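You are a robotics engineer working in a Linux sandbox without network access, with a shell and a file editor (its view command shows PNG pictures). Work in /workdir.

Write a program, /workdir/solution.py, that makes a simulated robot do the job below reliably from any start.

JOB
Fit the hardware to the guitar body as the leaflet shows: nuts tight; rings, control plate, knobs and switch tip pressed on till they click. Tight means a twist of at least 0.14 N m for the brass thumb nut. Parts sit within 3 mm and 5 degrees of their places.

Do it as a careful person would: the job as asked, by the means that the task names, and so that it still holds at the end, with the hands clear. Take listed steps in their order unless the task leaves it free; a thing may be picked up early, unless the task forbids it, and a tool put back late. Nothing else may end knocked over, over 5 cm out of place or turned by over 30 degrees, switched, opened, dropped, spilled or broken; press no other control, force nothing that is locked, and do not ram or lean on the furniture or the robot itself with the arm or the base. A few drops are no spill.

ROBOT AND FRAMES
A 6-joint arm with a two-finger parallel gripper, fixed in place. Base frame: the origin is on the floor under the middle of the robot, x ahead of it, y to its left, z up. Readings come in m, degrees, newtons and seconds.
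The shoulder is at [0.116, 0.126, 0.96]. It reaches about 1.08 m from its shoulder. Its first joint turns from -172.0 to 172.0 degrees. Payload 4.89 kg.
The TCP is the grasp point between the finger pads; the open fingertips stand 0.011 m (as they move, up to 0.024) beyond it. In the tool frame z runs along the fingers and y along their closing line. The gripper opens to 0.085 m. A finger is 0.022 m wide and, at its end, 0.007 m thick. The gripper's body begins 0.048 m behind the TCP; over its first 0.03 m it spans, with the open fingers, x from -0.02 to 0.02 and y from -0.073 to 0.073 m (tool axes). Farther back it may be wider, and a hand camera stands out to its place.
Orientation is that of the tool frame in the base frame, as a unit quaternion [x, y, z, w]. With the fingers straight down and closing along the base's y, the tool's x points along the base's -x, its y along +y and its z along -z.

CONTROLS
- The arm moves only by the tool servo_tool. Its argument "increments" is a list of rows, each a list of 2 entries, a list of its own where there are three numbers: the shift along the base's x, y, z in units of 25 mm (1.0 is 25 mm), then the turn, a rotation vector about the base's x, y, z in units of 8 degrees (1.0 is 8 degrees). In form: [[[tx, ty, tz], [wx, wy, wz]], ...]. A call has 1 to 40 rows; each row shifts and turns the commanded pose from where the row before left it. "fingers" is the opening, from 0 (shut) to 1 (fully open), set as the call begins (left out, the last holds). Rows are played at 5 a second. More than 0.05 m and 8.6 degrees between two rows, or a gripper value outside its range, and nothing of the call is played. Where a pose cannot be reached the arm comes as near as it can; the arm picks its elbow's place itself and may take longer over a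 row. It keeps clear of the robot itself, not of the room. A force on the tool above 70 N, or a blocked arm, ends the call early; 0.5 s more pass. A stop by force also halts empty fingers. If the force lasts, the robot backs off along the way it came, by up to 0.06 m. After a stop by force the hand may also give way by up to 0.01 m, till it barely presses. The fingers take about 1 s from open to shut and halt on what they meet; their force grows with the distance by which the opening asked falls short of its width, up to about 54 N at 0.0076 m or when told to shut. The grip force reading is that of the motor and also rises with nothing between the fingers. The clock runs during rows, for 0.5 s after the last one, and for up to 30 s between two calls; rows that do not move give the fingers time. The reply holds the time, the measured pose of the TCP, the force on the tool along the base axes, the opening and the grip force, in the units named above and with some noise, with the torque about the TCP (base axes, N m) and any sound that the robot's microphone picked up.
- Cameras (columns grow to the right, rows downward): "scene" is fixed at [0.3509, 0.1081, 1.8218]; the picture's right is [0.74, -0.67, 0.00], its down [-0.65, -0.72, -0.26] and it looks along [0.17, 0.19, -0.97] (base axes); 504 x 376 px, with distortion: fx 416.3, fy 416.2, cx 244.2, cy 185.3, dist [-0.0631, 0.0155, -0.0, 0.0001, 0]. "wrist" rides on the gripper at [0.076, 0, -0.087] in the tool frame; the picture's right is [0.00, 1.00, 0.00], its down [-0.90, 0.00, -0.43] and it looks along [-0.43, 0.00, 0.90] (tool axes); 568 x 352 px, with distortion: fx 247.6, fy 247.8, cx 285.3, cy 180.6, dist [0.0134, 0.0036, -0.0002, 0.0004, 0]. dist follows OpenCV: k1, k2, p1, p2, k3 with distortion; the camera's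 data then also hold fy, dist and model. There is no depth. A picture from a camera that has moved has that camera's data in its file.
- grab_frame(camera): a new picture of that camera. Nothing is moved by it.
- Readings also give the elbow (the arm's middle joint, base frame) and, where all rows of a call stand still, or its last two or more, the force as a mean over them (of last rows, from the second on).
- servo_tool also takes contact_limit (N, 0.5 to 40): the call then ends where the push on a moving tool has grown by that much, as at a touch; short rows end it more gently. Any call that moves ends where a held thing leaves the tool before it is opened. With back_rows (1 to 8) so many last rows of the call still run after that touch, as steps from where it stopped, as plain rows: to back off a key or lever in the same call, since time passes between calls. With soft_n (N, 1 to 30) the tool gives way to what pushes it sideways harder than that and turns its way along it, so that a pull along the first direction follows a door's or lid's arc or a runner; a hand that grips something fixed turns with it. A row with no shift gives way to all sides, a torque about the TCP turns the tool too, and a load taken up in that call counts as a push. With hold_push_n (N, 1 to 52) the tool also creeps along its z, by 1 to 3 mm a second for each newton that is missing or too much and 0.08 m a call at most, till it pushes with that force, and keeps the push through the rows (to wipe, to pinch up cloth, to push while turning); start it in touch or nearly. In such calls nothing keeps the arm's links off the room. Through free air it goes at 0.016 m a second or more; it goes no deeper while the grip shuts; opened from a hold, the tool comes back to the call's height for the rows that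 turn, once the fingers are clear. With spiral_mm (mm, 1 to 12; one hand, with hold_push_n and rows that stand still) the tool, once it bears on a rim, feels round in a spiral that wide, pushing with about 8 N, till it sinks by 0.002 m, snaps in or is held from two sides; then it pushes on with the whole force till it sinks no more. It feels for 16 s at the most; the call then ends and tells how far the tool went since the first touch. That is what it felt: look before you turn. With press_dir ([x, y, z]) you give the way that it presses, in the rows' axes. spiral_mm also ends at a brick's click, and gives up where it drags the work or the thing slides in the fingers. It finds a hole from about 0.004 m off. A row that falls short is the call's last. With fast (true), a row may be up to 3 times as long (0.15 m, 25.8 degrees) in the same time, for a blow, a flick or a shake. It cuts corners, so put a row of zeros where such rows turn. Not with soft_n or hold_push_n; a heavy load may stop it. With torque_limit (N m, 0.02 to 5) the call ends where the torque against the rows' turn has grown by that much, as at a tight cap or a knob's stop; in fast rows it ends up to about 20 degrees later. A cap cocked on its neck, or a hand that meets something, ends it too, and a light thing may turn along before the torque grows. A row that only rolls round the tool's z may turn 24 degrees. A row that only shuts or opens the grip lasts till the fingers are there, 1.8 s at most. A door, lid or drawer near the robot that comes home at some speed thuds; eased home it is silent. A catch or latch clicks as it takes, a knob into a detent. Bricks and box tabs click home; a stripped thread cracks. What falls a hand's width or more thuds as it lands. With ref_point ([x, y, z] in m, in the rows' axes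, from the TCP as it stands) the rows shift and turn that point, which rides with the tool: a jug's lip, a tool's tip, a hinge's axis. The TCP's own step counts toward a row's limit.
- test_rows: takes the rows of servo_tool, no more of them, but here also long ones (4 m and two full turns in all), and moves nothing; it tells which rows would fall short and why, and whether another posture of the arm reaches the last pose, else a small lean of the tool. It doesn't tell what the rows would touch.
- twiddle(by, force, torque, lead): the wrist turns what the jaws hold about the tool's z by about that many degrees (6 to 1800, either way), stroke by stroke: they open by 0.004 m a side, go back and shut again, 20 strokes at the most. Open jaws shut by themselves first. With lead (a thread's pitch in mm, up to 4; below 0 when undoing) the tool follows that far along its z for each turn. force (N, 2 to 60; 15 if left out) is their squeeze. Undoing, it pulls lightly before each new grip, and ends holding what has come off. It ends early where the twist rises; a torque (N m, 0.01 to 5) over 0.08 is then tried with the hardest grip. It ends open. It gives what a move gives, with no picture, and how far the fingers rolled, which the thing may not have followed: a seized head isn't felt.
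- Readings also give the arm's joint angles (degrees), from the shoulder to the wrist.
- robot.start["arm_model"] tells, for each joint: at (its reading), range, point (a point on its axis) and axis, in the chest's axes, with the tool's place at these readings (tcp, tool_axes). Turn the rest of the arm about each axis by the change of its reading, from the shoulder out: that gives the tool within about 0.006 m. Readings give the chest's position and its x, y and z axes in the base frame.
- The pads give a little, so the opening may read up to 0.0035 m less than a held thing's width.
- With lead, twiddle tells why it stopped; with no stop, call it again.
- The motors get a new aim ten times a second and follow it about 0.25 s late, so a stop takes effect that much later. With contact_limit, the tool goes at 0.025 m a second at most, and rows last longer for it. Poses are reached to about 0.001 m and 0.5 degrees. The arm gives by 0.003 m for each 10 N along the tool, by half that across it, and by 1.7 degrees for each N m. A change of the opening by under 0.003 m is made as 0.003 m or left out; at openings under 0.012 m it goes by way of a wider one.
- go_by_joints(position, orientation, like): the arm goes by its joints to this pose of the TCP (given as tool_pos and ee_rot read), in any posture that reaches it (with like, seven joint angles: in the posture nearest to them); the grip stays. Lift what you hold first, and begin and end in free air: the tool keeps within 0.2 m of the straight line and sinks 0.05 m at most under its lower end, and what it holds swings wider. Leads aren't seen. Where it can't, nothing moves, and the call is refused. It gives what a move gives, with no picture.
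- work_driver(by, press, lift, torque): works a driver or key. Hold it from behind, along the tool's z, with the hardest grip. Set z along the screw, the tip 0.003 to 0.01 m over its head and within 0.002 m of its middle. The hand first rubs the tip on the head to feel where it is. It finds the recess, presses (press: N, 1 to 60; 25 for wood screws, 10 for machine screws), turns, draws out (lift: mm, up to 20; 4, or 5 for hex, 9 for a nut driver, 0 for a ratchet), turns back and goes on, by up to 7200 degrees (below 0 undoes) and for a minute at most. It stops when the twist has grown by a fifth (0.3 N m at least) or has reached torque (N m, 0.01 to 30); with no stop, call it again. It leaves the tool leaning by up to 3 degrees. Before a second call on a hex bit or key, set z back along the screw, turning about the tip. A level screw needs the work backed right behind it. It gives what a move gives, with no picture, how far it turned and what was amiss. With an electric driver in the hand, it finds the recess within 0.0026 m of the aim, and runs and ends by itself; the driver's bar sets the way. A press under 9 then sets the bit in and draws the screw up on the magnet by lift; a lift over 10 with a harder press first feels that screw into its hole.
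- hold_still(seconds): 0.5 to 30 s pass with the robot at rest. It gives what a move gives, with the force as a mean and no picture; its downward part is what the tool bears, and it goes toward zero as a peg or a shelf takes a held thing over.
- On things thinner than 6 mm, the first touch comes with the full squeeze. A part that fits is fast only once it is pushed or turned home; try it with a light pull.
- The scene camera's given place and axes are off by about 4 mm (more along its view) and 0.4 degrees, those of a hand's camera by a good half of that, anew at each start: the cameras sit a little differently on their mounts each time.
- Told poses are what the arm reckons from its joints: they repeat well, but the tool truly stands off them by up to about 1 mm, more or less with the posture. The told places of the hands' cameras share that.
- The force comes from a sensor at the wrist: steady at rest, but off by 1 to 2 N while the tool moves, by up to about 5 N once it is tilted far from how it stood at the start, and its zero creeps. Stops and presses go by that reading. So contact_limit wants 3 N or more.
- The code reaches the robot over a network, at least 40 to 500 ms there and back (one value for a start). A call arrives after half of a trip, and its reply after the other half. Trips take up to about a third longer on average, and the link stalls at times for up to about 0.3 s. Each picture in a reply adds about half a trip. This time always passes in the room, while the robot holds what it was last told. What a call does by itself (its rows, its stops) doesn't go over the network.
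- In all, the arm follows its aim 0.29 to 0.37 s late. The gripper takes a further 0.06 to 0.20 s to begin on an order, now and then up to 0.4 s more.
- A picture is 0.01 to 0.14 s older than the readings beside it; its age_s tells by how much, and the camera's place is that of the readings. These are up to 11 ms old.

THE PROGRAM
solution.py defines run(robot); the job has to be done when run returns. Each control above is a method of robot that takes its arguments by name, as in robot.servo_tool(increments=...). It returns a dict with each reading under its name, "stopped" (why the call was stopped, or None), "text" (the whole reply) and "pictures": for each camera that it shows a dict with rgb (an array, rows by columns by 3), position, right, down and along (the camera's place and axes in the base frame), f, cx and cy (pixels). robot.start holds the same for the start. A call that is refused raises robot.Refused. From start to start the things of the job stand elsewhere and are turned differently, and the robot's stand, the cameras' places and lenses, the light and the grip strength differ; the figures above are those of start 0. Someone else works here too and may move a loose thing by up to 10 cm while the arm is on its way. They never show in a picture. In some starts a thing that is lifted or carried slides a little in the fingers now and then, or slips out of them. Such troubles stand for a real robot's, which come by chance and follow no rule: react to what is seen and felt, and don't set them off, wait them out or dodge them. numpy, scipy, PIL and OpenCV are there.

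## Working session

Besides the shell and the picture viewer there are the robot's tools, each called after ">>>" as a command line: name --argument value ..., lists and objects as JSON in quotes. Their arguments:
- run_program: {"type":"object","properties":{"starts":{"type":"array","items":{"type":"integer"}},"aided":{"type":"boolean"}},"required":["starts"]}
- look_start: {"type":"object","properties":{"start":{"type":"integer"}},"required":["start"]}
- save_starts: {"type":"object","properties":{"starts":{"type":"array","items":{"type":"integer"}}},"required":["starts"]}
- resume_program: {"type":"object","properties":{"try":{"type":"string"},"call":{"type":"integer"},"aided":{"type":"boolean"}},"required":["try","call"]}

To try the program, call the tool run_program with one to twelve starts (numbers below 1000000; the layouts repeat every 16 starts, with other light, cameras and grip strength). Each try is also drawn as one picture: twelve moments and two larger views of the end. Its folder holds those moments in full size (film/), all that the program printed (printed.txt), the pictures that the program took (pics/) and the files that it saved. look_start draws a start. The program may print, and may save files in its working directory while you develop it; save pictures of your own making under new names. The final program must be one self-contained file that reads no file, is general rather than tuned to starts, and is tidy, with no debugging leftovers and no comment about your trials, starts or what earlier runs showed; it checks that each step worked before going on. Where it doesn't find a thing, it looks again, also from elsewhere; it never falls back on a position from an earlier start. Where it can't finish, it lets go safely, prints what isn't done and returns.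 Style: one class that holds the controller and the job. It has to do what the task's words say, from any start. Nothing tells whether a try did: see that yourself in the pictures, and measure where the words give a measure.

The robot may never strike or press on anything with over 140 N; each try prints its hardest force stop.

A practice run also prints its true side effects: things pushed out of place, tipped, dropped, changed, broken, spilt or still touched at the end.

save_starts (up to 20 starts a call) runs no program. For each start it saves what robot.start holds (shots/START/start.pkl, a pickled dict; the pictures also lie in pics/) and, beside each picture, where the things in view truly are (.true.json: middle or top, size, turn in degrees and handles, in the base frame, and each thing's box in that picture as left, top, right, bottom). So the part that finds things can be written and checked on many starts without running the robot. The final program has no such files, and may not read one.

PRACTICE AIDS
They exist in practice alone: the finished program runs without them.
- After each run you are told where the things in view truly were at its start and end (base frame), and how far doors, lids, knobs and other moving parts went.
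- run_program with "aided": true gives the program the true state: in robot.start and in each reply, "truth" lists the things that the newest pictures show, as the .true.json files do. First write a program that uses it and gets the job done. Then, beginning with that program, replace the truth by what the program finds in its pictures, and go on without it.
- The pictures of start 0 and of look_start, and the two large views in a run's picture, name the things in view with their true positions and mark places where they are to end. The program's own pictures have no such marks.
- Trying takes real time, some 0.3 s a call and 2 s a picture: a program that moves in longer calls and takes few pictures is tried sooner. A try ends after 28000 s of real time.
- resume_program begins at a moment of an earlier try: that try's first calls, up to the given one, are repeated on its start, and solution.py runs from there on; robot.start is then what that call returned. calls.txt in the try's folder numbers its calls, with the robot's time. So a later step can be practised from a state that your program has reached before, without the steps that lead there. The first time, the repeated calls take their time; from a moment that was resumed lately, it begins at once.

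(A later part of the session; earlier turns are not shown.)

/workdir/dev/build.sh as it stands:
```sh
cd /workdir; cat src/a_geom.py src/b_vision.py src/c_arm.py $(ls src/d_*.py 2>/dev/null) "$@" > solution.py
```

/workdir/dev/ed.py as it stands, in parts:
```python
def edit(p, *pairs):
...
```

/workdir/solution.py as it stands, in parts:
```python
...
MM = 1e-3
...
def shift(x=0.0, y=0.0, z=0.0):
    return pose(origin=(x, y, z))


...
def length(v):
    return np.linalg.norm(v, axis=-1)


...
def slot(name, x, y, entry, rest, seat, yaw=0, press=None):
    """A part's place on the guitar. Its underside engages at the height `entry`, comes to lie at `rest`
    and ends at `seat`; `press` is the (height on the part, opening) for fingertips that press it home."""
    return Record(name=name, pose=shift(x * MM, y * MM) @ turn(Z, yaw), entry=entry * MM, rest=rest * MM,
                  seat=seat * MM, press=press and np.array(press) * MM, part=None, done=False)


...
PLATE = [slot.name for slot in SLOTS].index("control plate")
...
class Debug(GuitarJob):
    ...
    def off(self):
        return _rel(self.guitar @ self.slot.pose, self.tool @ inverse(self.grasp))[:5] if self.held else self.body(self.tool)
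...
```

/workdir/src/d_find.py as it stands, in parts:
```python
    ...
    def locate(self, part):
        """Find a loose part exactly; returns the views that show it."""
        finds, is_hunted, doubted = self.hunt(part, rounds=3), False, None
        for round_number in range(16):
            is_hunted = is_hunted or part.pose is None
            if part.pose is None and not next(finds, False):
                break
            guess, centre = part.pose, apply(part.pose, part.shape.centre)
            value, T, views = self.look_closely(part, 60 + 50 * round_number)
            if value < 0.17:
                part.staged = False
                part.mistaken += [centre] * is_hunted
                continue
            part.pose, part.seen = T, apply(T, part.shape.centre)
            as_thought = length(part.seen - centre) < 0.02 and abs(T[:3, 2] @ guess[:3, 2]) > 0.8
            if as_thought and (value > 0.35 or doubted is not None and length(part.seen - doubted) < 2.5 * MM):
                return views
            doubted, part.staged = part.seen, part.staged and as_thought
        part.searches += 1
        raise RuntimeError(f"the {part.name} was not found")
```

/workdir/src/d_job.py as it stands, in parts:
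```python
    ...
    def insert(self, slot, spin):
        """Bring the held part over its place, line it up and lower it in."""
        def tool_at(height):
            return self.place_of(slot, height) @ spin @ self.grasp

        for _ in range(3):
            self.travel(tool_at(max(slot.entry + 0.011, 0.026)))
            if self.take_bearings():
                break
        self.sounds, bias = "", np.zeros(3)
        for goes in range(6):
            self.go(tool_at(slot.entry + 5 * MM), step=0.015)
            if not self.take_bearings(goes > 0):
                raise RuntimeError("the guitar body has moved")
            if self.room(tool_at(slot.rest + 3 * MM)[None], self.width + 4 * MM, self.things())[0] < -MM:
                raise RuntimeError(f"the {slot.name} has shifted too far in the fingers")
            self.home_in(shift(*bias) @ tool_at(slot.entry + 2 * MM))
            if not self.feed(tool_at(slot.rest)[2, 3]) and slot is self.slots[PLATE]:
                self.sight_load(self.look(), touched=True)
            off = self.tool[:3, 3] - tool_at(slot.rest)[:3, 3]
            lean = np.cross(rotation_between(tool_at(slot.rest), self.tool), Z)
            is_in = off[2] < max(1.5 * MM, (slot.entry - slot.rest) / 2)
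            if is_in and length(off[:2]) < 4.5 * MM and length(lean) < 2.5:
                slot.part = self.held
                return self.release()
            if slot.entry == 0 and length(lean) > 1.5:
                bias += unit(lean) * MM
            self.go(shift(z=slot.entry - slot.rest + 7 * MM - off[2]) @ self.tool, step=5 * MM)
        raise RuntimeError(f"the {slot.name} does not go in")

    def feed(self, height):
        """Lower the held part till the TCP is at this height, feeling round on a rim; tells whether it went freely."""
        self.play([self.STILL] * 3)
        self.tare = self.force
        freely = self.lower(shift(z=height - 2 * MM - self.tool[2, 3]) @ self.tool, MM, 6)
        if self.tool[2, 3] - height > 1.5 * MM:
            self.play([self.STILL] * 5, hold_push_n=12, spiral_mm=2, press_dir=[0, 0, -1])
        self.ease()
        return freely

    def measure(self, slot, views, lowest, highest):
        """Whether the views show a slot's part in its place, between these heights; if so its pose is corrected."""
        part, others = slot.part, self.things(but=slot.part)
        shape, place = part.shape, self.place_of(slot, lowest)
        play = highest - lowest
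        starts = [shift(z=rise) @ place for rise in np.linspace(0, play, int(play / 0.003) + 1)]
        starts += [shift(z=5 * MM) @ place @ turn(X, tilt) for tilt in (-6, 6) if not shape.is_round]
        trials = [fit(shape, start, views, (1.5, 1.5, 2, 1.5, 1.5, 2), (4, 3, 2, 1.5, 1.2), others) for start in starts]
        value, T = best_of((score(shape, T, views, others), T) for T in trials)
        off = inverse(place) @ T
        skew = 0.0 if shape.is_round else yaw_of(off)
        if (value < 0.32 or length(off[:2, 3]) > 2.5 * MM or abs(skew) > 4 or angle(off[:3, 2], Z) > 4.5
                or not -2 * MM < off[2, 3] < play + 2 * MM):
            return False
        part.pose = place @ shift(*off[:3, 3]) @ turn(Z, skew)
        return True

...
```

```bash
cd /workdir && cat src/c_arm.py
```

```text
# ---------------------------------------------------------------- the controller and the job

class GuitarJob:
    """Drives the arm and does the job. A step that fails raises RuntimeError."""

    STILL = [[0.0] * 3, [0.0] * 3]
    FULL_OPENING = 85 * MM
    SQUEEZE = 7.5 * MM
    SNUG, TIGHT = 0.2, 0.3  # N m; the wrist stops well short of the torque that it is asked for
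    GIVE = np.array([0.15, 0.15, 0.3]) * MM
    SIDEWAYS = (-0.74, 0.94)  # beyond these the open fingers near the forearm, or the wrist's axes fall in line

    def __init__(self, robot):
        self.robot = robot
        self.sounds = ""
        self.offset = np.zeros(3)
        self.read(robot.start)
        arm = robot.start["arm_model"]
        points, axes = np.array(arm["point"]), np.array(arm["axis"])
        flat = points - np.outer(points @ axes[1], axes[1])
        self.arm = Record(base=np.array(robot.start["chest position"]) + points[0], roll=arm["range"][6][1] - 2,
                          offset=(points[6] - points[0]) @ axes[1], upper=length(flat[3] - flat[1]),
                          fore=length(flat[4] - flat[3]), wrist=abs((points[6] - points[4]) @ axes[5]),
                          hand=(arm["tcp"] - points[5]) @ axes[6])
        self.camera = inverse(self.tool) @ make_view(robot.start["pictures"]["wrist"]).told
        self.mount = Record(pose=np.eye(4))
        self.table = 0.74
        self.tone = None
        self.guitar = None
        self.leaflet = []
        self.mats = []
        self.slots = [Record(**vars(slot)) for slot in SLOTS]
        self.parts = [Record(name=slot.name, shape=SHAPES[slot.name], pose=None, seen=None, mistaken=[],
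                             staged=False, leaned=False, misses=0, searches=0) for slot in SLOTS]
        self.snags = []
        self.held = None
        self.grasp = None
        self.width = 0.0
        self.skew = 0.0
        self.sag = 0.0
        self.grasps = {}
        self.tare = np.zeros(3)

    # ---- readings and motion

    def read(self, reply):
        self.reading = pose(Rotation.from_quat(reply["ee_rot"]).as_matrix(), reply["tool_pos"])
        self.tool = shift(*self.offset) @ self.reading
        self.opening = reply["grip_width"]
        self.force = np.array(reply.get("mean force", reply["force"]))
        self.sounds += str(reply.get("heard", ""))
        self.reply = reply
        return reply

    def posture(self, T):
        """The arm at one or many tool poses: its spare reach, its last joint's roll, where its wrist lies,
        and the nearest direction that the hand is allowed to point in."""
        arm, x, z = self.arm, T[..., :3, 0], T[..., :3, 2]
        knuckle = T[..., :3, 3] - arm.hand * z
        out = knuckle - arm.base
        ahead = heading(np.degrees(np.arctan2(out[..., 1], out[..., 0])
                                   - np.arcsin(np.minimum(1.0, arm.offset / length(out[..., :2])))))
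        side = np.cross(Z, ahead)
        link = unit(np.cross(z, side))
        wrist = knuckle - arm.wrist * link
        stretch = np.hypot(dot(wrist - arm.base, ahead), wrist[..., 2] - arm.base[2])
        elbow = np.arccos(np.clip((stretch ** 2 + arm.fore ** 2 - arm.upper ** 2) / (2 * stretch * arm.fore), -1, 1))
        bend = angle(wrist - arm.base, Z) + np.degrees(elbow + np.arctan2(link[..., 2], dot(link, ahead)))
        roll = np.degrees(np.arctan2(dot(np.cross(x, link), z), -dot(link, x)))
        spare = arm.upper + arm.fore - 6 * MM - stretch
        sideways = np.clip(dot(z, side), *self.SIDEWAYS)[..., None]
        allowed = np.cross(side, link) * np.sqrt(1 - sideways ** 2) + side * sideways
        ok = (spare > 0) & (stretch > 0.25) & (abs(roll) < arm.roll) & (length(allowed - z) < 1e-3)
        return Record(spare=spare, roll=roll, ahead=ahead, allowed=allowed, ok=ok & (bend > 35) & (bend < 250),
                      joints=np.stack([knuckle + 0.06 * z, knuckle, wrist, wrist - arm.offset * side], -2))

    def waypoints(self, start, goal, step):
        """Poses on a straight way to the goal, with the wrist rolling evenly within its range."""
        rolls = self.posture(start).roll, self.posture(goal).roll
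        lean = angle(start[:3, 2], goal[:3, 2])
        axis = unit(np.cross(start[:3, 2], goal[:3, 2])) if lean > 1e-3 else X
        turning = max(length(rotation_between(start, goal)), np.hypot(lean, rolls[1] - rolls[0]))
        count = int(max(length(goal[:3, 3] - start[:3, 3]) / step, turning / 7.0)) + 1
        while count < 400:
            poses = []
            for share in np.arange(1, count) / count:
                T = pose(turn(axis, lean * share)[:3, :3] @ start[:3, :3],
                         start[:3, 3] + share * (goal[:3, 3] - start[:3, 3]))
                T = align(T[:3, 2], self.posture(T).allowed, T[:3, 3]) @ T
                posture = self.posture(T)
                T[:3, 3] += posture.ahead * min(posture.spare + 2 * MM, 0)
                slip = rolls[0] + share * (rolls[1] - rolls[0]) - self.posture(T).roll
                poses.append(T @ turn(Z, slip))
            poses.append(goal)
            if all(length(rotation_between(a, b)) < 8 and length(b[:3, 3] - a[:3, 3]) < 0.048
                   for a, b in zip([start] + poses, poses)):
                return poses
            count += 1 + count // 8
        raise RuntimeError("no smooth way for the arm")

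    def way(self, start, goals, step):
        return [T for a, b in zip([start, *goals], goals) for T in self.waypoints(a, b, step)]

    def play(self, rows, **options):
        """Play rows, in several calls if need be; tells whether they all ran."""
        for first in range(0, len(rows), 40):
            self.read(self.robot.servo_tool(increments=rows[first:first + 40], **options))
            if self.has_lost_load():
                raise RuntimeError(f"the {self.held.name} has slipped out of the fingers")
            if self.reply["stopped"]:
                return False
        return True

    def has_lost_load(self):
        return self.held is not None and self.opening < self.width - 4 * MM

    @staticmethod
    def row(step, turning=np.zeros(3)):
        return [(step / 0.025).tolist(), (turning / 8).tolist()]

    def move(self, *goals, step=0.04, **options):
        poses = self.way(self.tool, goals, step)
        return self.play([self.row(b[:3, 3] - a[:3, 3], rotation_between(a, b))
                          for a, b in zip([self.tool] + poses, poses)] + [self.STILL], **options)

    def is_at(self, goal, within, degrees):
        return length(goal[:3, 3] - self.tool[:3, 3]) < within and length(rotation_between(self.tool, goal)) < degrees

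    def go(self, *goals, step=0.04, opening=None):
        """Move through free air and come to rest at the last goal."""
        options = {} if opening is None else {"fingers": min(opening / self.FULL_OPENING, 1.0)}
        for legs in (goals, goals[-1:], goals[-1:]):
            if not self.move(*legs, step=step, **options) and (len(legs) > 1 or "left" not in self.reply["stopped"]):
                raise RuntimeError(f"the arm was stopped: {self.reply['stopped']}")
            if self.is_at(goals[-1], 4 * MM, 2):
                self.tare = self.force
                return
            if length(self.force) > 12:
                raise RuntimeError("the hand has met something")
        raise RuntimeError("the arm fell short of its goal")

    def home_in(self, goal, across=0.3 * MM, along=MM, swing=np.full(3, 3 * MM)):
        """Come to a pose close by within these limits, unless something is in the way.

        The arm ignores small steps, so each try swings out and back.
        """
        if not self.is_at(goal, 2 * MM, 1):
            self.go(goal, step=0.01)
        for gain in (1.0, 0.7) + (0.5,) * 7:
            off, turning = goal[:3, 3] - self.tool[:3, 3], rotation_between(self.tool, goal)
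            if length(off[:2]) < across and abs(off[2]) < along and length(turning) < 0.6:
                break
            self.play([self.row(swing), self.row(gain * off - swing, gain * turning)] + [self.STILL] * 2)
            if length(self.force - self.tare) > 4:
                return self.ease()

    def lower(self, goal, step, limit):
        """Go slowly to a pose; tells whether the hand got there without a touch."""
        return self.move(goal, step=step, contact_limit=limit)

    def set_fingers(self, opening):
        self.play([self.STILL] * 4, fingers=min(opening / self.FULL_OPENING, 1.0))

    def ease(self):
        """Give way till the tool presses on nothing."""
        if length(self.force - self.tare) > 2.5:
            self.play([self.STILL] * 3)
        for _ in range(3):
            push = self.force - self.tare
            if length(push) < 2.5:
                break
            axes = self.tool[:3, :3]
            self.play([self.row(axes @ (push @ axes * self.GIVE))] + [self.STILL] * 2)

    def raised(self, T, height):
        """The pose lifted till the TCP is at this height, drawn in where the arm is too short."""
        T = shift(z=max(0.0, height - T[2, 3])) @ T
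        posture = self.posture(T)
        return shift(*posture.ahead * min(posture.spare, 0)) @ T

    def cruising(self, T):
        """The height of the TCP at which the fingertips, or what they hold, pass over the guitar's top."""
        if not self.held:
            return self.table + GUITAR_HEIGHT + 0.064
        hang = T[2, 3] - apply(T @ inverse(self.grasp), self.held.shape.skin)[:, 2].min()
        return self.table + GUITAR_HEIGHT + hang + self.sag + 8 * MM

    def travel(self, goal, opening=None):
        """Go up, across over everything on the table, and down to the goal; a load is carried low, with room to sag."""
        height = max(self.cruising(self.tool), self.cruising(goal))
        sag = shift(z=-(self.sag if self.held else 0.012))
        back = -Y if self.guitar is None else -self.guitar[:3, 1]
        for rise, aside in product((0, 0.01, 0.02, 0.03, 0.05, 0.1, 0.2, 0.3), (0, 0.08)):
            if aside and rise < 0.03:
                continue
            ends = [self.raised(T, height + rise) for T in (self.tool, goal)]
            route = [ends[0], *(self.raised(shift(*back * aside) @ T, 0) for T in ends if aside), ends[1]]
            poses = sag @ np.array(self.way(route[0], route[1:], 0.01 if self.held else 0.02))
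            if self.room(poses, max(opening or 0, self.opening), self.things(), self.held).min() > 6 * MM:
                break
        if self.held or rise:
            route = [route[0]] * 2 + route + [route[-1]] * 2
        self.go(*route, goal, opening=opening, step=0.025 if self.held else 0.04)

    # ---- room for the hand

    def loose(self):
        return [part for part in self.parts if all(part is not slot.part for slot in self.slots)]

    def things(self, but=None):
        """The (shape, pose) of everything that is known to lie on the table."""
        known = [(p.shape, p.pose) for p in self.parts if p.pose is not None and p is not but and p is not self.held]
        return known + self.leaflet + self.mats + ([(GUITAR, self.guitar)] if self.guitar is not None else [])

    def gaps(self, points, things, table=None, horizon=0.02):
        """How far each point is from the table and, up to the horizon, from these things."""
        flat = points.reshape(-1, 3)
        gap, low, high = flat[:, 2] - (table or self.table), flat.min(0), flat.max(0)
        for shape, T in things:
            centre = apply(T, shape.centre)
            if length(centre - np.clip(centre, low, high)) < shape.radius + horizon:
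                local = apply(inverse(T), flat)
                near = ((local > shape.low - horizon) & (local < shape.high + horizon)).all(1)
                if near.any():
                    gap[near] = np.minimum(gap[near], distance(shape, local[near]))
        return gap.reshape(points.shape[:-1])

    def room(self, poses, opening, things, load=None):
        """The least room that the wrist, the camera, the hand and its load have to spare at each tool pose."""
        def spread(tools, points):
            return points @ tools[:, :3, :3].transpose(0, 2, 1) + tools[:, None, :3, 3]

        balls = np.hstack([spread(poses, apply(self.camera, -12 * MM * Z[None])), self.posture(poses).joints])
        spare = (self.gaps(balls, things, horizon=0.09) - [0.034, 0.05, 0.06, 0.07, 0.065]).min(1)
        points, margins = hand_skin(round(opening / MM))
        if load:
            points = np.vstack([points, apply(inverse(self.grasp), load.shape.skin)])
            margins = np.r_[margins, np.zeros(len(load.shape.skin))]
        clear = spare > 0
        if clear.any():
            gaps = self.gaps(spread(poses[clear], points), things, horizon=0.012)
            spare[clear] = np.minimum(spare[clear], (gaps - margins).min(1))
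        return spare

    def easiest(self, poses, costs, opening, things):
        """Of these tool poses, the cheapest that the arm can take with room to spare: (cost, index, room)."""
        posture = self.posture(poses)
        sights = poses[:, :3, :3] @ -self.camera[:3, 3]
        costs = (costs + 0.3 * angle(poses[:, :3, 2], -Z) + 0.3 * np.maximum(angle(sights, -Z) - 45, 0)
                 + 400 * np.maximum(0.03 - posture.spare, 0) + 0.3 * np.maximum(abs(posture.roll) - 150, 0)
                 + 0.005 * abs(posture.roll))
        for snag in self.snags:
            alike = (length(poses[:, :3, 3] - snag[:3, 3]) < 0.012) & (abs(poses[:, :3, 1] @ snag[:3, 1]) > 0.95)
            costs = costs + 20 * alike
        order = np.flatnonzero(posture.ok & (posture.spare > 5 * MM))
        order, most = order[np.argsort(costs[order])], -6 * MM
        for batch in np.split(order, np.arange(2, len(order), 16)):
            if len(batch):
                rooms = self.room(poses[batch], opening, things)
                most = max(most, rooms.max())
                if most > 0:
                    first = batch[np.argmax(rooms > 0)]
                    return costs[first], first, most
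        return np.inf, None, most

    # ---- looking

    def look(self):
        view = make_view(self.robot.grab_frame(camera="wrist")["pictures"]["wrist"])
        self.refer_to(view)
        view.pose, view.table, view.reading = view.told @ self.mount.pose, self.tone, self.reading
        view.hand = [(bulk(hand_solids(self.opening)), self.tool)]
        return view

    def refer_to(self, view):
        """Take the tool's pose from that of the camera; the arm's own readings stand a little off it."""
        self.tool = view.told @ inverse(self.camera)
        self.offset = (self.tool - self.reading)[:3, 3]

    def place_camera(self, views):
        """Tell the camera's place on the hand from that offset, by views with the hand turned in different ways."""
        slopes = [np.hstack([view.reading[:3, :3], np.eye(3)]) for view in views] + [0.4 * np.eye(6)[3:]]
        places = [(view.told - view.reading)[:3, 3] for view in views] + [np.zeros(3)]
        self.camera[:3, 3] = np.linalg.lstsq(np.vstack(slopes), np.concatenate(places), rcond=None)[0][:3]
        self.refer_to(views[-1])

    def aim(self, point, span, ray, but=None):
        """Put the camera about `span` from a point, looking at it as nearly along `ray` as the arm allows."""
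        index, slant, back = np.meshgrid(np.arange(len(ATTITUDES)), (8, 18, 28), (0, 0.025, 0.06, 0.11))
        poses, slant, back = ATTITUDES[index.ravel()], slant.ravel(), back.ravel()
        sights = dot(poses[:, :3, :3], (heading(slant) @ np.array([Z, -X, Y]))[:, None])
        eyes = point - sights * (span + back)[:, None]
        poses[:, :3, 3] = eyes - poses[:, :3, :3] @ self.camera[:3, 3]
        posture = self.posture(poses)
        cost = (angle(sights, ray) + 0.25 * angle(poses[:, :3, 2], -Z) + 0.1 * abs(slant - 18) + 250 * back
                + 0.015 * abs(posture.roll - self.posture(self.tool).roll))
        usable = np.flatnonzero(posture.ok)
        if not len(usable):
            raise RuntimeError("the place is out of the camera's reach")
        lines = point + 4 * MM * Z - sights[usable, None] * np.array([14, 21, 30, 42, 60])[:, None] * MM
        cost[usable] += 6000 * np.clip(9 * MM - self.gaps(lines, self.things(but), horizon=9 * MM).min(1), 0, 0.016)
        order = usable[np.argsort(cost[usable])]
        for batch in np.split(order, np.arange(12, len(order), 12)):
            for k in batch[self.room(poses[batch], self.FULL_OPENING, self.things(), self.held) > 8 * MM]:
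                self.travel(poses[k], None if self.held else self.FULL_OPENING)
                return self.look()
        raise RuntimeError("no place to look from")

    def on_guitar(self, x, y, z=0.0):
        return apply(self.guitar, np.array([x, y, z]))

    def slanted(self, bearing, slant):
        """A line of sight that is `slant` degrees off the vertical, towards a bearing on the guitar."""
        return heading(yaw_of(self.guitar) + bearing) * np.sin(np.radians(slant)) - Z * np.cos(np.radians(slant))
```

```bash
cd /workdir && cat src/d_grasp.py; grep -n "SLOTS" -A22 src/a_geom.py | sed -n 1,60p
```

```text
    # ---- planning a grasp

    def plan(self, part, targets, costs, sunk=0.0, steepest=90):
        """The cheapest way to take a part and bring it to one of the target poses, or None.

        All targets have the same side up, and lie `sunk` below the surface around them.
        A hand that leans by more than `steepest` degrees at the target is a last resort.
        """
        shape, others = part.shape, self.things(but=part)
        if part.name not in self.grasps:
            self.grasps[part.name] = grasp_table(shape)
        grasps = self.grasps[part.name]

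        def burden(T, depth):
            up, slopes = T[2, :3], T[2, :3] @ grasps.poses[:, :3, :3]
            tips = grasps.poses[:, :3, 3] @ up + finger_reach(grasps.widths) * slopes[:, 2]
            corners = tips - 0.012 * abs(slopes[:, 0]) - (grasps.widths / 2 + 11 * MM) * abs(slopes[:, 1])
            clear = corners - (shape.skin @ up).min() - depth
            tilt = angle(slopes, -Z)
            return np.where((tilt < 78) & (clear > 0.7 * MM), 0.3 * tilt, np.inf), 3 * MM / np.maximum(clear, MM)

        start = part.pose
        if shape.is_round:
            start = start @ turn(Z, np.degrees(np.arctan2(start[2, 1], start[2, 0])))
        starts = np.array([start @ turn(Z, spin) for spin in (shape.spins if shape.is_round else (0,))])
        taking, putting = np.array([burden(T, 0.0) for T in starts]).min(0), burden(targets[0], sunk)
        steep = angle(grasps.poses[:, :3, 2], -targets[0, 2, :3]) > steepest
        own = grasps.costs + taking[1] + putting[1] + 30 * steep
        bounds, best = own + taking[0] + putting[0] + costs.min(), Record(cost=np.inf)
        while bounds.min() < best.cost - 1:
            k = np.argmin(bounds)
            G, width = grasps.poses[k], grasps.widths[k]
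            skews = np.array([0] if shape.is_round else [0, -8, 8, -16, 16])
            depths = grasps.depths[k] - abs(np.radians(skews)) * width / 2
            holds = (skews == 0) | (depths > MM)
            skews, depths = skews[holds], depths[holds]
            leans = np.array([turn(X, skew, (finger_reach(width) - 4 * MM) * Z) for skew in skews])
            takes = (starts[:, None] @ G @ leans).reshape(-1, 4, 4)
            first, room = None, distance(shape, apply(G, hand_skin(round(width / MM) + 2)[0])).min() - 0.3 * MM
            for spare, risk in ((12 * MM, 0), (6 * MM, 6)) if room > 0 else ():
                take, first, room = self.easiest(takes, np.tile((1 + 25 * width) * abs(skews), len(starts)) + risk,
                                                 width + spare, others + [(shape, part.pose)])
                if first is not None:
                    break
            if first is not None:
                put, second, room = self.easiest(targets @ G, costs, width + 6 * MM, others)
                if own[k] + take + put < best.cost:
                    best = Record(cost=own[k] + take + put, grasp=G, width=width, opening=width + spare,
                                  take=takes[first], target=targets[second], steep=steep[k],
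                                  skew=skews[first % len(skews)], shallow=depths[first % len(skews)] < 2.5 * MM)
            near = length(grasps.poses[:, :3, 3] - G[:3, 3]) < (-room + 0.1 * MM if room <= 0 else 0.02)
            bounds[near & (grasps.families == grasps.families[k])] = np.inf
        return best if best.cost < np.inf else None

    def free_places(self, part, rest):
        """Poses with their costs in which a part can be set down in the clear, for a better grasp."""
        cell, things, poses, costs = 4 * MM, self.things(but=part), [], []
        x, y = np.meshgrid(np.arange(-0.44, 0.44, cell), np.arange(-0.17, 0.14, cell))
        for height in FLOORS[:3]:
            points = apply(self.guitar, np.stack([x, y, 0 * x + height - GUITAR_HEIGHT], -1))
            clear = self.gaps(points + 5 * MM * Z, things) > 4 * MM
            firm = clear & (self.gaps(points, things) < MM)
            firm, clear = (cv2.distanceTransform(np.pad(np.uint8(mask), 1), cv2.DIST_L2, 5)[1:-1, 1:-1] * cell
                           for mask in (firm, clear))
            reach = length(points[..., :2] - self.arm.base[:2])
            burden = (20 * length(points - part.pose[:3, 3]) + 300 * np.maximum(abs(reach - 0.65) - 0.15, 0)
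                      + 5 * (height == GUITAR_HEIGHT) + 100 * np.maximum(part.shape.radius + 0.03 - clear, 0))
            for spin in ANY_TURN:
                footprint = np.zeros((41, 41), np.uint8)
                columns, rows = np.int32(np.round(apply(turn(Z, spin) @ rest, part.shape.skin)[:, :2] / cell)).T + 20
                footprint[rows, columns] = 1
                fits = cv2.erode(np.uint8((firm > 5 * MM) & (clear > 0.02)), footprint, borderValue=0) > 0
                places, cost = points[fits], burden[fits]
                for _ in range(10 if height == GUITAR_HEIGHT else 3):
                    if np.isfinite(cost).any():
                        k = np.argmin(cost)
                        poses.append(shift(*places[k]) @ turn(Z, yaw_of(self.guitar) + spin) @ rest)
                        outward = unit(places[k] - self.arm.base)[:2] @ poses[-1][:2, 2]
                        costs.append(cost[k] + 12 * (1 + outward) * part.shape.is_round)
                        cost[length(places - places[k]) < 0.04] = np.inf
        return np.array(poses), np.array(costs)

    def plan_regrasp(self, part):
        """A way to set a part down nearer and more upright than it lies, or None."""
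        upright, leaning, on_end, on_side = stages(part.shape)
        lesser = (on_end, leaning, on_side) if part.leaned else (leaning, on_end, on_side)
        for rests in (upright, *lesser) if part.pose[2, 2] < 0.7 else (upright,):
            plans = []
            for rest in rests:
                targets, costs = self.free_places(part, rest)
                sunk = -apply(rest, part.shape.skin)[:, 2].min()
                plans.append(self.plan(part, targets, costs, sunk) if len(targets) else None)
            if any(plans):
                return min(filter(None, plans), key=lambda plan: plan.cost)
        return None

    # ---- taking and setting down

    def pick(self, part, plan, views):
        """Take a part as planned, after a last look at it."""
        shape, take = part.shape, plan.take
        self.travel(self.raised(take, take[2, 3] + 0.035), plan.opening)
        view, others = self.look(), self.things(but=part)
        T = fit(shape, part.pose, [view], (1.5, 1.5, 0.1, 0.05, 0.05, 2), (3, 2, 1.5, 1.2), others)
        if edge_match(shape, T, [view], others) < 0.4 * edge_match(shape, part.pose, views, others):
            raise RuntimeError(f"the {part.name} is no longer where it was")
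        offset = apply(T, shape.centre) - apply(part.pose, shape.centre)
        take = (shift(*offset) if shape.is_round else T @ inverse(part.pose)) @ take
        part.pose = T
        self.home_in(shift(z=0.03) @ take, 0.6 * MM, 3 * MM)
        if not self.lower(shift(z=2 * MM) @ take, 5 * MM, 8):
            self.snags.append(take)
            raise RuntimeError(f"the fingers met something beside the {part.name}")
        grip, weight = take, self.tare[2]
        if plan.shallow:
            swing = finger_reach(plan.width) - finger_reach(plan.opening)
            self.lower(shift(z=-2 * MM - swing) @ take, 0.5 * MM, 4)
            self.ease()
            grip = shift(z=swing + 0.4 * MM) @ self.tool
        self.home_in(grip, MM, 0.35 * MM, 3 * MM * Z)
        self.set_fingers(max(plan.width - self.SQUEEZE, 0.0))
        if not -3.6 * MM < self.opening - plan.width < 2 * MM:
            self.snags.append(take)
            raise RuntimeError(f"the fingers did not close on the {part.name}")
        off = inverse(take) @ self.tool
        self.grasp = plan.grasp @ shift(off[0, 3], 0, off[2, 3]) @ turn(Y, rotation_between(np.eye(4), off)[1])
        self.held, self.width, self.skew, self.sag = part, self.opening, plan.skew, 8 * MM
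        self.go(self.raised(self.tool, self.tool[2, 3] + 6 * MM), step=3 * MM)
        if self.force[2] < weight - 7:
            self.go(grip, step=3 * MM)
            self.release()
            raise RuntimeError(f"the {part.name} is stuck")
        self.go(self.raised(self.tool, self.tool[2, 3] + 0.014), step=8 * MM)

    def sight_load(self, view, touched=False):
        """Correct how the held part sits in the fingers; tells whether it was made out there.

        One picture can't tell a shift across the fingers from a slide down them, so a large shift counts as a slide.
        A long part that has touched something may well have swung round in them, and one taken askew may stay so.
        """
        shape, side = self.held.shape, self.tool[:3, 1]
        start, pads = self.tool @ inverse(self.grasp), apply(self.tool, (finger_reach(self.width) - 4 * MM) * Z)
        down = unit(side * side[2] - Z)
        axes, trials = np.stack([np.cross(side, down), side, down], 1), []
        swung = 1.0 if touched and not shape.is_round else 0.75
        for slide, swing in [*product((0, 2.5, 5, 8, 11), [0]), *product([0], (-4, 4, -9, 9, -18, 18))]:
            guess = shift(*down * slide * MM) @ turn(side, swing, pads) @ start
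            freedom = (0.2, 0.7, 2, 0.3, 0.7, 0.3) if slide else (0.8, 0.7, 0.3, 0.3, 3 if swing else 0.7, 0.3)
            T = fit(shape, guess, [view], freedom, (4, 3, 2, 1.5, 1.2), axes=axes)
            across = (apply(T, shape.centre) - apply(guess, shape.centre)) @ axes[:, 0]
            trust = np.exp(-(across / (3.2 * MM)) ** 2) * (swung if swing else 0.82 if slide else 1.0)
            trials.append((edge_match(shape, T, [view]) * trust, T))
        for share in (0.5, 1.0) if self.skew else ():
            guess = turn(self.tool[:3, 0], -share * self.skew, pads) @ start
            T = fit(shape, guess, [view], (0.8, 1.2, 0.5, 2, 0.7, 0.3), (4, 3, 2, 1.5, 1.2), axes=self.tool[:3, :3])
            trials.append((edge_match(shape, T, [view]), T))
        T = best_of(trials)[1]
        if edge_match(shape, T, [view]) < 0.27:
            self.sag = 0.04
            return False
        self.grasp, self.skew = inverse(T) @ self.tool, 0.0
        return True

    def release(self):
        """Let go of the held part where it is and lift the hand clear; a finger under it is drawn aside first."""
        part, self.held = self.held, None
        part.pose = self.tool @ inverse(self.grasp)
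        part.seen = apply(part.pose, part.shape.centre)
        closing = self.tool[:3, 1]
        part.leaned = abs(closing[2]) > 0.6
        if part.leaned:
            self.set_fingers(self.width + 4 * MM)
            self.lower(shift(*unit(-closing[:2] * closing[2]) * 0.016, MM) @ self.tool, 2 * MM, 8)
            part.pose = align(part.pose[:3, 2], Z, part.seen) @ part.pose
        else:
            self.set_fingers(self.width + 6 * MM)
        self.go(self.raised(self.tool, self.tool[2, 3] + 0.035), step=0.01)

    def set_down(self, target):
        """Put the held part down on a free place."""
        self.travel(self.raised(target @ self.grasp, self.cruising(target @ self.grasp)))
        self.sight_load(self.look())
        self.go(self.raised(shift(z=0.012) @ target @ self.grasp, self.tool[2, 3] - 4 * MM), step=0.01)
        if self.lower(shift(z=4 * MM) @ target @ self.grasp, 4 * MM, 4):
            self.lower(shift(z=-0.015) @ target @ self.grasp, MM, 3)
        self.ease()
        self.held.staged = True
        self.release()

    def shove(self, part):
        """Push a part that offers no grip out into the open; the plate is rolled back onto its underside."""
        points, centre, others = apply(part.pose, part.shape.skin), part.seen, self.things(but=part)
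        low, high = points[:, 2].min(), points[:, 2].max()
        is_toppled = part.name == "control plate" and part.pose[2, 2] < 0.7
        poses, costs, strokes = [], [], []
        for bearing in np.arange(0, 360, 15) + yaw_of(part.pose @ turn(Z, 90)):
            ahead, side = heading(bearing), heading(bearing + 90)
            outline = points * [1, 1, 0] + (low + 0.012) * Z
            rooms = [self.gaps(outline + far * ahead, others).min() for far in (0.015, 0.036)]
            end = apply(inverse(self.guitar), centre + 0.036 * ahead)
            cost = 2000 * (max(-rooms[0], 0) + max(0.012 - rooms[1], 0) + max(abs(end[1] + 0.01) - 0.14, 0))
            for aside, level in product(np.array([0, -6, 6, -18, 18, -51, 51]) * MM, (0.25, 0.5, 0.72)):
                height = low + level * (high - low)
                lane = points[(abs((points - centre) @ side - aside) < 8 * MM) & (points[:, 2] > height)]
                if len(lane) < 3:
                    continue
                tip = centre + aside * side + (((lane - centre) @ ahead).min() - 0.011) * ahead
                rolls_it = is_toppled and level > 0.7 and unit(part.pose[:2, 2]) @ ahead[:2] < -0.9
                for lean, spin in product((0, 20), (90, 270)):
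                    tilt = turn(np.cross(unit((centre - self.arm.base) * [1, 1, 0]), Z), lean)
                    poses.append(shift(*tip[:2], height) @ tilt @ turn(Z, bearing + spin) @ turn(Y, 180)
                                 @ shift(z=-finger_reach(0.0)))
                    costs.append(cost + 150 * abs(aside) + 5 * level - 40 * rolls_it)
                    strokes.append(shift(*0.04 * ahead))
        poses, strokes, costs = np.array(poses), np.array(strokes), np.array(costs)
        costs += 100 * ~(self.posture(strokes @ poses).ok & (self.room(strokes @ poses, 0.0, others) > 0))
        _, k, _ = self.easiest(poses, costs, 0.0, self.things())
        if k is None:
            raise RuntimeError(f"no way to get hold of the {part.name}")
        self.snags.append(poses[k])
        self.travel(self.raised(poses[k], high + 0.04), 0.0)
        if self.lower(poses[k], 5 * MM, 5):
            self.lower(strokes[k] @ poses[k], 5 * MM, 5)
            part.pose = shift(*(self.tool - poses[k])[:2, 3]) @ part.pose
        self.go(self.raised(shift(*-0.1 * strokes[k, :3, 3]) @ self.tool, high + 0.04), step=0.01)
439:SLOTS = [slot("walnut pickup", -10, 0, 0, -12, -12), slot("maple pickup", 63.8, 0, 0, -12, -12),
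440-         *(slot("ring", x, 0, 13.5, 2, 0, press=(8.8, 41)) for x in (-10, 63.8)),
441-         slot("tailpiece", -110, 0, 25, 2, 2), slot("bridge", -62, 0, 18, 4, 4),
442-         *(slot("nut", -110, y, 25, 19.8, 14) for y in (-41, 41)),
443-         slot("control plate", -66.1, -96, 0, -6, -11, -90, press=(13, 16)),
444-         slot("switch tip", -30.1, -96, 19, 10.5, 5, press=(18.7, 0)),
445-         *(slot("knob", x, -96, 16.5, 6.7, 5, press=(16, 0)) for x in (-102.1, -66.1))]
446:PLATE = [slot.name for slot in SLOTS].index("control plate")
```

```bash
cd /workdir && cat dev/margins.py; ls runs | tail -40; python dev/margins.py 044 2>&1 | tail -40; python dev/margins.py 038 2>&1 | tail -40
```

```text
import re,glob,collections,sys,numpy as np
D=collections.defaultdict(list)
for f in sorted(sum((glob.glob('runs/%s*/log.txt'%p) for p in sys.argv[1:]),[])):
    run=f.split('/')[1].replace('_start','/'); name=''
    for l in open(f):
        m=re.search(r'==== fill (.*)',l)
        if m: name=m[1]
        c=(l.split() or ['['])[0][1:]
        m=re.search(r'inhand \[.*?\] \[.*?\] (\[.*?\]) w(\S+)',l)
        if m: D['inhand',name].append((max(eval(m[1])),run+':'+c+('F' if 'FAR' in l else '')))
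        m=re.search(r'   guitar \[.*?\] (\[.*?\])',l)
        if m: D['guitar',''].append((eval(m[1])[0],run+':'+c))
        m=re.search(r'inspect (.*) (True|False) (\S+)',l)
        if m: D['inspect',m[1]].append((float(m[3]),run+':'+c+m[2][0]))
        m=re.search(r'close (.*?) (-?\d\.\d\d) ',l)
        if m: D['close',m[1]].append((float(m[2]),run+':'+c))
for k in sorted(D):
    v=sorted(x for x in D[k] if k[0]!='close' or x[0]>0.16); print(' '.join(k),len(v),'med %.2f'%v[len(v)//2][0],' '.join('%.2f@%s'%x for x in v[:5]))
028_start6
028_start8
029_start6
029_start8
030_start1
030_start11
030_start5
030_start9
031_start5
032_start5
033_start5
034_start15
034_start9
035_start15
035_start9
036_start9
037_start15
037_start9
038_start19
038_start20
038_start22
038_start24
038_start26
038_start27
039_start19
040_start19
041_start36
041_start43
042_start200
042_start201
042_start202
042_start203
042_start204
042_start205
044_start200
044_start306
044_start310
044_start313
044_start315
044_start316
close bridge 13 med 0.52 0.18@044/200:282 0.18@044/200:302 0.20@044/200:286 0.21@044/200:306 0.23@044/200:298
close control plate 6 med 0.68 0.57@044/200:523 0.63@044/306:348 0.66@044/316:327 0.68@044/310:360 0.72@044/313:342
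close knob 12 med 0.70 0.50@044/316:515 0.52@044/200:675 0.54@044/200:628 0.58@044/316:471 0.62@044/306:475
close maple pickup 6 med 0.56 0.46@044/306:66 0.51@044/200:133 0.56@044/315:71 0.56@044/316:65 0.62@044/310:68
close nut 15 med 0.55 0.35@044/200:435 0.41@044/316:245 0.44@044/200:412 0.49@044/306:258 0.49@044/313:296
close ring 12 med 0.83 0.58@044/200:163 0.60@044/200:203 0.74@044/306:102 0.78@044/306:152 0.78@044/310:141
close switch tip 12 med 0.67 0.41@044/316:377 0.47@044/200:588 0.50@044/306:391 0.51@044/310:410 0.52@044/316:419
close tailpiece 6 med 0.68 0.61@044/200:251 0.67@044/310:187 0.68@044/313:190 0.68@044/316:183 0.69@044/315:191
close walnut pickup 8 med 0.61 0.52@044/310:38 0.54@044/200:63 0.54@044/306:38 0.57@044/200:43 0.61@044/315:38
guitar  239 med 0.65 0.14@044/200:93 0.47@044/310:507 0.49@044/310:321 0.50@044/310:371 0.50@044/310:489
inhand bridge 14 med 0.68 0.56@044/306:239 0.57@044/306:241 0.59@044/310:251 0.60@044/310:249 0.62@044/200:332
inhand control plate 13 med 0.65 0.59@044/310:371 0.60@044/200:534 0.60@044/200:536 0.62@044/306:360 0.64@044/306:362
inhand knob 24 med 0.65 0.57@044/310:489 0.60@044/310:491 0.61@044/316:482 0.62@044/313:514 0.63@044/200:685
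inhand maple pickup 12 med 0.72 0.58@044/306:80 0.59@044/306:78 0.60@044/310:81 0.61@044/310:79 0.68@044/316:78
inhand nut 26 med 0.63 0.53@044/310:323 0.54@044/310:321 0.55@044/200:446 0.58@044/306:315 0.59@044/306:313
inhand ring 24 med 0.77 0.71@044/306:112 0.71@044/306:114 0.71@044/306:163 0.72@044/310:110 0.73@044/310:108
inhand switch tip 18 med 0.48 0.33@044/310:449 0.34@044/310:451 0.41@044/200:600 0.41@044/200:602 0.43@044/316:433
inhand tailpiece 12 med 0.73 0.67@044/306:204 0.67@044/306:206 0.68@044/200:264 0.69@044/310:197 0.70@044/310:199
inhand walnut pickup 16 med 0.72 0.64@044/306:51 0.66@044/200:77 0.67@044/306:49 0.69@044/313:50 0.69@044/316:50
inspect bridge 12 med 0.56 0.46@044/306:254T 0.49@044/306:517T 0.53@044/200:719T 0.53@044/310:569T 0.54@044/310:265T
inspect control plate 12 med 0.67 0.46@044/200:723T 0.54@044/306:517T 0.64@044/316:562T 0.65@044/313:542T 0.65@044/315:539T
inspect knob 24 med 0.63 0.43@044/200:660T 0.49@044/200:723T 0.49@044/316:500T 0.49@044/316:562T 0.54@044/200:699T
inspect maple pickup 12 med 0.47 0.39@044/200:159T 0.40@044/200:719T 0.41@044/306:517T 0.41@044/310:569T 0.45@044/316:95T
inspect nut 38 med 0.56 0.27@044/200:719F 0.31@044/316:558F 0.37@044/306:517T 0.41@044/310:569T 0.46@044/313:542T
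inspect ring 24 med 0.77 0.56@044/200:234T 0.58@044/200:719T 0.60@044/200:187T 0.65@044/200:719T 0.65@044/316:558T
inspect switch tip 12 med 0.47 0.33@044/200:723T 0.38@044/200:613T 0.41@044/316:562T 0.42@044/306:517T 0.44@044/310:569T
inspect tailpiece 12 med 0.57 0.39@044/200:719T 0.44@044/316:558T 0.45@044/306:517T 0.45@044/310:569T 0.50@044/313:542T
inspect walnut pickup 12 med 0.60 0.44@044/200:129T 0.52@044/316:61T 0.53@044/306:62T 0.55@044/200:719T 0.56@044/310:64T
close bridge 9 med 0.61 0.35@038/27:221 0.38@038/27:225 0.59@038/26:215 0.60@038/22:230 0.61@038/20:203
close control plate 6 med 0.70 0.49@038/27:341 0.68@038/22:357 0.68@038/26:373 0.70@038/24:386 0.76@038/20:338
close knob 12 med 0.73 0.41@038/20:505 0.57@038/24:525 0.60@038/24:487 0.67@038/27:497 0.70@038/20:463
close maple pickup 7 med 0.62 0.52@038/26:63 0.56@038/27:62 0.61@038/19:66 0.62@038/20:66 0.65@038/19:62
close nut 15 med 0.63 0.36@038/27:261 0.36@038/27:301 0.45@038/26:287 0.46@038/20:237 0.55@038/22:262
close ring 12 med 0.90 0.77@038/26:141 0.78@038/26:92 0.84@038/20:134 0.85@038/27:138 0.86@038/19:139
close switch tip 12 med 0.85 0.61@038/24:429 0.64@038/26:419 0.64@038/27:383 0.72@038/20:382 0.73@038/22:403
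close tailpiece 7 med 0.69 0.46@038/27:183 0.55@038/26:186 0.69@038/19:185 0.69@038/19:204 0.71@038/20:176
close walnut pickup 6 med 0.61 0.58@038/26:34 0.59@038/24:51 0.60@038/27:34 0.61@038/20:34 0.65@038/19:34
guitar  235 med 0.68 0.44@038/26:551 0.46@038/20:363 0.46@038/26:499 0.47@038/26:497 0.47@038/26:538
inhand bridge 14 med 0.71 0.61@038/26:227 0.62@038/26:229 0.63@038/27:238 0.64@038/27:240 0.70@038/20:214
inhand control plate 12 med 0.68 0.60@038/20:348 0.60@038/26:383 0.61@038/26:385 0.65@038/20:350 0.65@038/27:351
inhand knob 24 med 0.69 0.60@038/26:536 0.62@038/26:538 0.62@038/27:511 0.63@038/27:458 0.63@038/27:509
inhand maple pickup 12 med 0.72 0.32@038/27:73 0.32@038/27:75 0.66@038/26:76 0.66@038/26:78 0.70@038/24:93
inhand nut 28 med 0.66 0.48@038/26:300 0.55@038/26:321 0.57@038/27:312 0.58@038/27:314 0.59@038/26:341
inhand ring 24 med 0.80 0.69@038/26:102 0.71@038/26:104 0.71@038/26:152 0.73@038/26:154 0.74@038/27:148
inhand switch tip 18 med 0.48 0.35@038/26:456 0.37@038/26:454 0.42@038/27:418 0.43@038/20:435 0.43@038/20:437
inhand tailpiece 12 med 0.75 0.62@038/26:196 0.63@038/26:198 0.71@038/20:186 0.72@038/20:188 0.72@038/27:200
inhand walnut pickup 12 med 0.74 0.70@038/22:46 0.73@038/19:44 0.73@038/24:63 0.73@038/26:49 0.73@038/27:49
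inspect bridge 12 med 0.61 0.45@038/27:548T 0.51@038/27:257T 0.52@038/26:570T 0.54@038/26:242T 0.60@038/22:258T
inspect control plate 12 med 0.67 0.48@038/27:548T 0.57@038/26:570T 0.59@038/20:549T 0.60@038/27:366T 0.64@038/26:399T
inspect knob 24 med 0.70 0.51@038/24:570T 0.53@038/27:548T 0.57@038/24:509T 0.62@038/24:570T 0.62@038/27:548T
inspect maple pickup 12 med 0.59 0.46@038/27:548T 0.48@038/26:570T 0.52@038/20:549T 0.53@038/26:88T 0.55@038/24:570T
inspect nut 36 med 0.57 0.32@038/27:548T 0.38@038/24:570T 0.40@038/20:549T 0.45@038/27:284T 0.47@038/27:324T
inspect ring 24 med 0.88 0.76@038/26:570T 0.76@038/27:548T 0.77@038/26:168T 0.79@038/26:570T 0.80@038/24:570T
inspect switch tip 12 med 0.57 0.49@038/26:570T 0.51@038/24:570T 0.51@038/27:548T 0.54@038/26:470T 0.55@038/20:549T
inspect tailpiece 12 med 0.52 0.36@038/27:548T 0.42@038/20:549T 0.43@038/26:570T 0.48@038/22:548T 0.51@038/19:522T
inspect walnut pickup 12 med 0.65 0.53@038/26:59T 0.54@038/20:62T 0.55@038/20:549T 0.55@038/26:570T 0.64@038/19:58T
```

```bash
cd /workdir && cp -r src dev/src_044 && cat > /tmp/e.py <<'EOF'
import sys; sys.path.insert(0,'dev')
from ed import edit
edit('src/d_find.py',
 ("""            if value < 0.17:
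                part.staged = False
""","""            if value < (0.17 if doubted is None else 0.25):
                part.staged, doubted = False, None
"""))
edit('src/d_job.py',
 ("""            if not self.feed(tool_at(slot.rest)[2, 3]) and slot is self.slots[PLATE]:
""","""            depth = slot.entry - slot.rest
            if not self.feed(tool_at(slot.rest)[2, 3], max(1.5 * MM, depth / 4)) and slot is self.slots[PLATE]:
"""),
 ("""            is_in = off[2] < max(1.5 * MM, (slot.entry - slot.rest) / 2)
            if is_in and length(off[:2]) < 4.5 * MM and length(lean) < 2.5:
""","""            if off[2] < max(1.5 * MM, depth / 2) and length(off[:2]) < 4.5 * MM and length(lean) < 2.5:
"""),
 ("""shift(z=slot.entry - slot.rest + 7 * MM - off[2])""","""shift(z=depth + 7 * MM - off[2])"""),
 ("""    def feed(self, height):
""","""    def feed(self, height, slack):
"""),
 ("""        if self.tool[2, 3] - height > 1.5 * MM:
""","""        if self.tool[2, 3] - height > slack:
"""),
 ("value < 0.32 or length","value < 0.26 or length"))
EOF
python /tmp/e.py && bash dev/build.sh && awk 'length>120' solution.py; grep -nE "Debug|pickle|open\(|truth" solution.py; python -c "import solution" && python -m pyflakes solution.py; wc -l solution.py; diff -r src dev/src_044; sed -n 1,40p solution.py
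```

```text
1823 solution.py
diff -r src/d_find.py dev/src_044/d_find.py
277,278c277,278
<             if value < (0.17 if doubted is None else 0.25):
<                 part.staged, doubted = False, None
---
>             if value < 0.17:
>                 part.staged = False
diff -r src/d_job.py dev/src_044/d_job.py
70,71c70
<             depth = slot.entry - slot.rest
<             if not self.feed(tool_at(slot.rest)[2, 3], max(1.5 * MM, depth / 4)) and slot is self.slots[PLATE]:
---
>             if not self.feed(tool_at(slot.rest)[2, 3]) and slot is self.slots[PLATE]:
75c74,75
<             if off[2] < max(1.5 * MM, depth / 2) and length(off[:2]) < 4.5 * MM and length(lean) < 2.5:
---
>             is_in = off[2] < max(1.5 * MM, (slot.entry - slot.rest) / 2)
>             if is_in and length(off[:2]) < 4.5 * MM and length(lean) < 2.5:
80c80
<             self.go(shift(z=depth + 7 * MM - off[2]) @ self.tool, step=5 * MM)
---
>             self.go(shift(z=slot.entry - slot.rest + 7 * MM - off[2]) @ self.tool, step=5 * MM)
83c83
<     def feed(self, height, slack):
---
>     def feed(self, height):
88c88
<         if self.tool[2, 3] - height > slack:
---
>         if self.tool[2, 3] - height > 1.5 * MM:
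104c104
<         if (value < 0.26 or length(off[:2, 3]) > 2.5 * MM or abs(skew) > 4 or angle(off[:3, 2], Z) > 4.5
---
>         if (value < 0.32 or length(off[:2, 3]) > 2.5 * MM or abs(skew) > 4 or angle(off[:3, 2], Z) > 4.5
"""Fit the hardware to a guitar body in the order of the leaflet.

Everything is found by fitting simple solid models to the pictures of the hand camera. Poses
are 4 x 4 matrices in metres; the models are written in millimetres, each standing on z = 0.
"""
from functools import cache
from itertools import product
from types import SimpleNamespace as Record

import cv2
import numpy as np
from scipy.interpolate import CubicSpline
from scipy.ndimage import map_coordinates, maximum_filter
from scipy.spatial.transform import Rotation

MM = 1e-3
X, Y, Z = np.eye(3)

# The tone of each paint on a level face, against that of the table, and how far it may stray.
PAINT = {name: k for k, name in enumerate("black brass cream hole maple mat paper red steel walnut".split())}
PAINTS = np.float32([(-0.17, -0.34, -1.2, 0.07, 0.08, 0.6), (0.07, 0.68, 0.0, 0.12, 0.25, 0.6),
                     (-0.13, -0.14, 0.3, 0.04, 0.06, 0.45), (-0.1, -0.15, -1.8, 0.4, 0.5, 0.8),
                     (-0.03, 0.01, 0.22, 0.04, 0.06, 0.4), (-0.25, -0.35, -0.3, 0.04, 0.06, 0.4),
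                     (-0.16, -0.27, 0.3, 0.05, 0.06, 0.5), (0.4, 0.0, -0.4, 0.14, 0.16, 0.5),
                     (-0.17, -0.27, 0.25, 0.05, 0.06, 0.5), (0.1, -0.09, -0.65, 0.07, 0.12, 0.4)])
# How the tone changes on an upright face; there brass mirrors the table.
SIDE_TONES = np.float32([(0.17, 0.45, -0.7) if name == "brass" else (0.04, 0.08, -0.75) for name in PAINT])


# ---------------------------------------------------------------- geometry

def pose(axes=np.eye(3), origin=(0, 0, 0)):
    T = np.eye(4)
    T[:3, :3], T[:3, 3] = axes, origin
    return T


def shift(x=0.0, y=0.0, z=0.0):
    return pose(origin=(x, y, z))
python3.13: No module named pyflakes
```

```bash
cd /workdir && bash dev/build.sh && md5sum solution.py && tail -5 solution.py
```

```text
dbda1293cfc7cb4bba1933f66e24e052  solution.py
        print(f"Not done: {', '.join(missing)}" if missing else "All the hardware is fitted.")


def run(robot):
    GuitarJob(robot).do()
```

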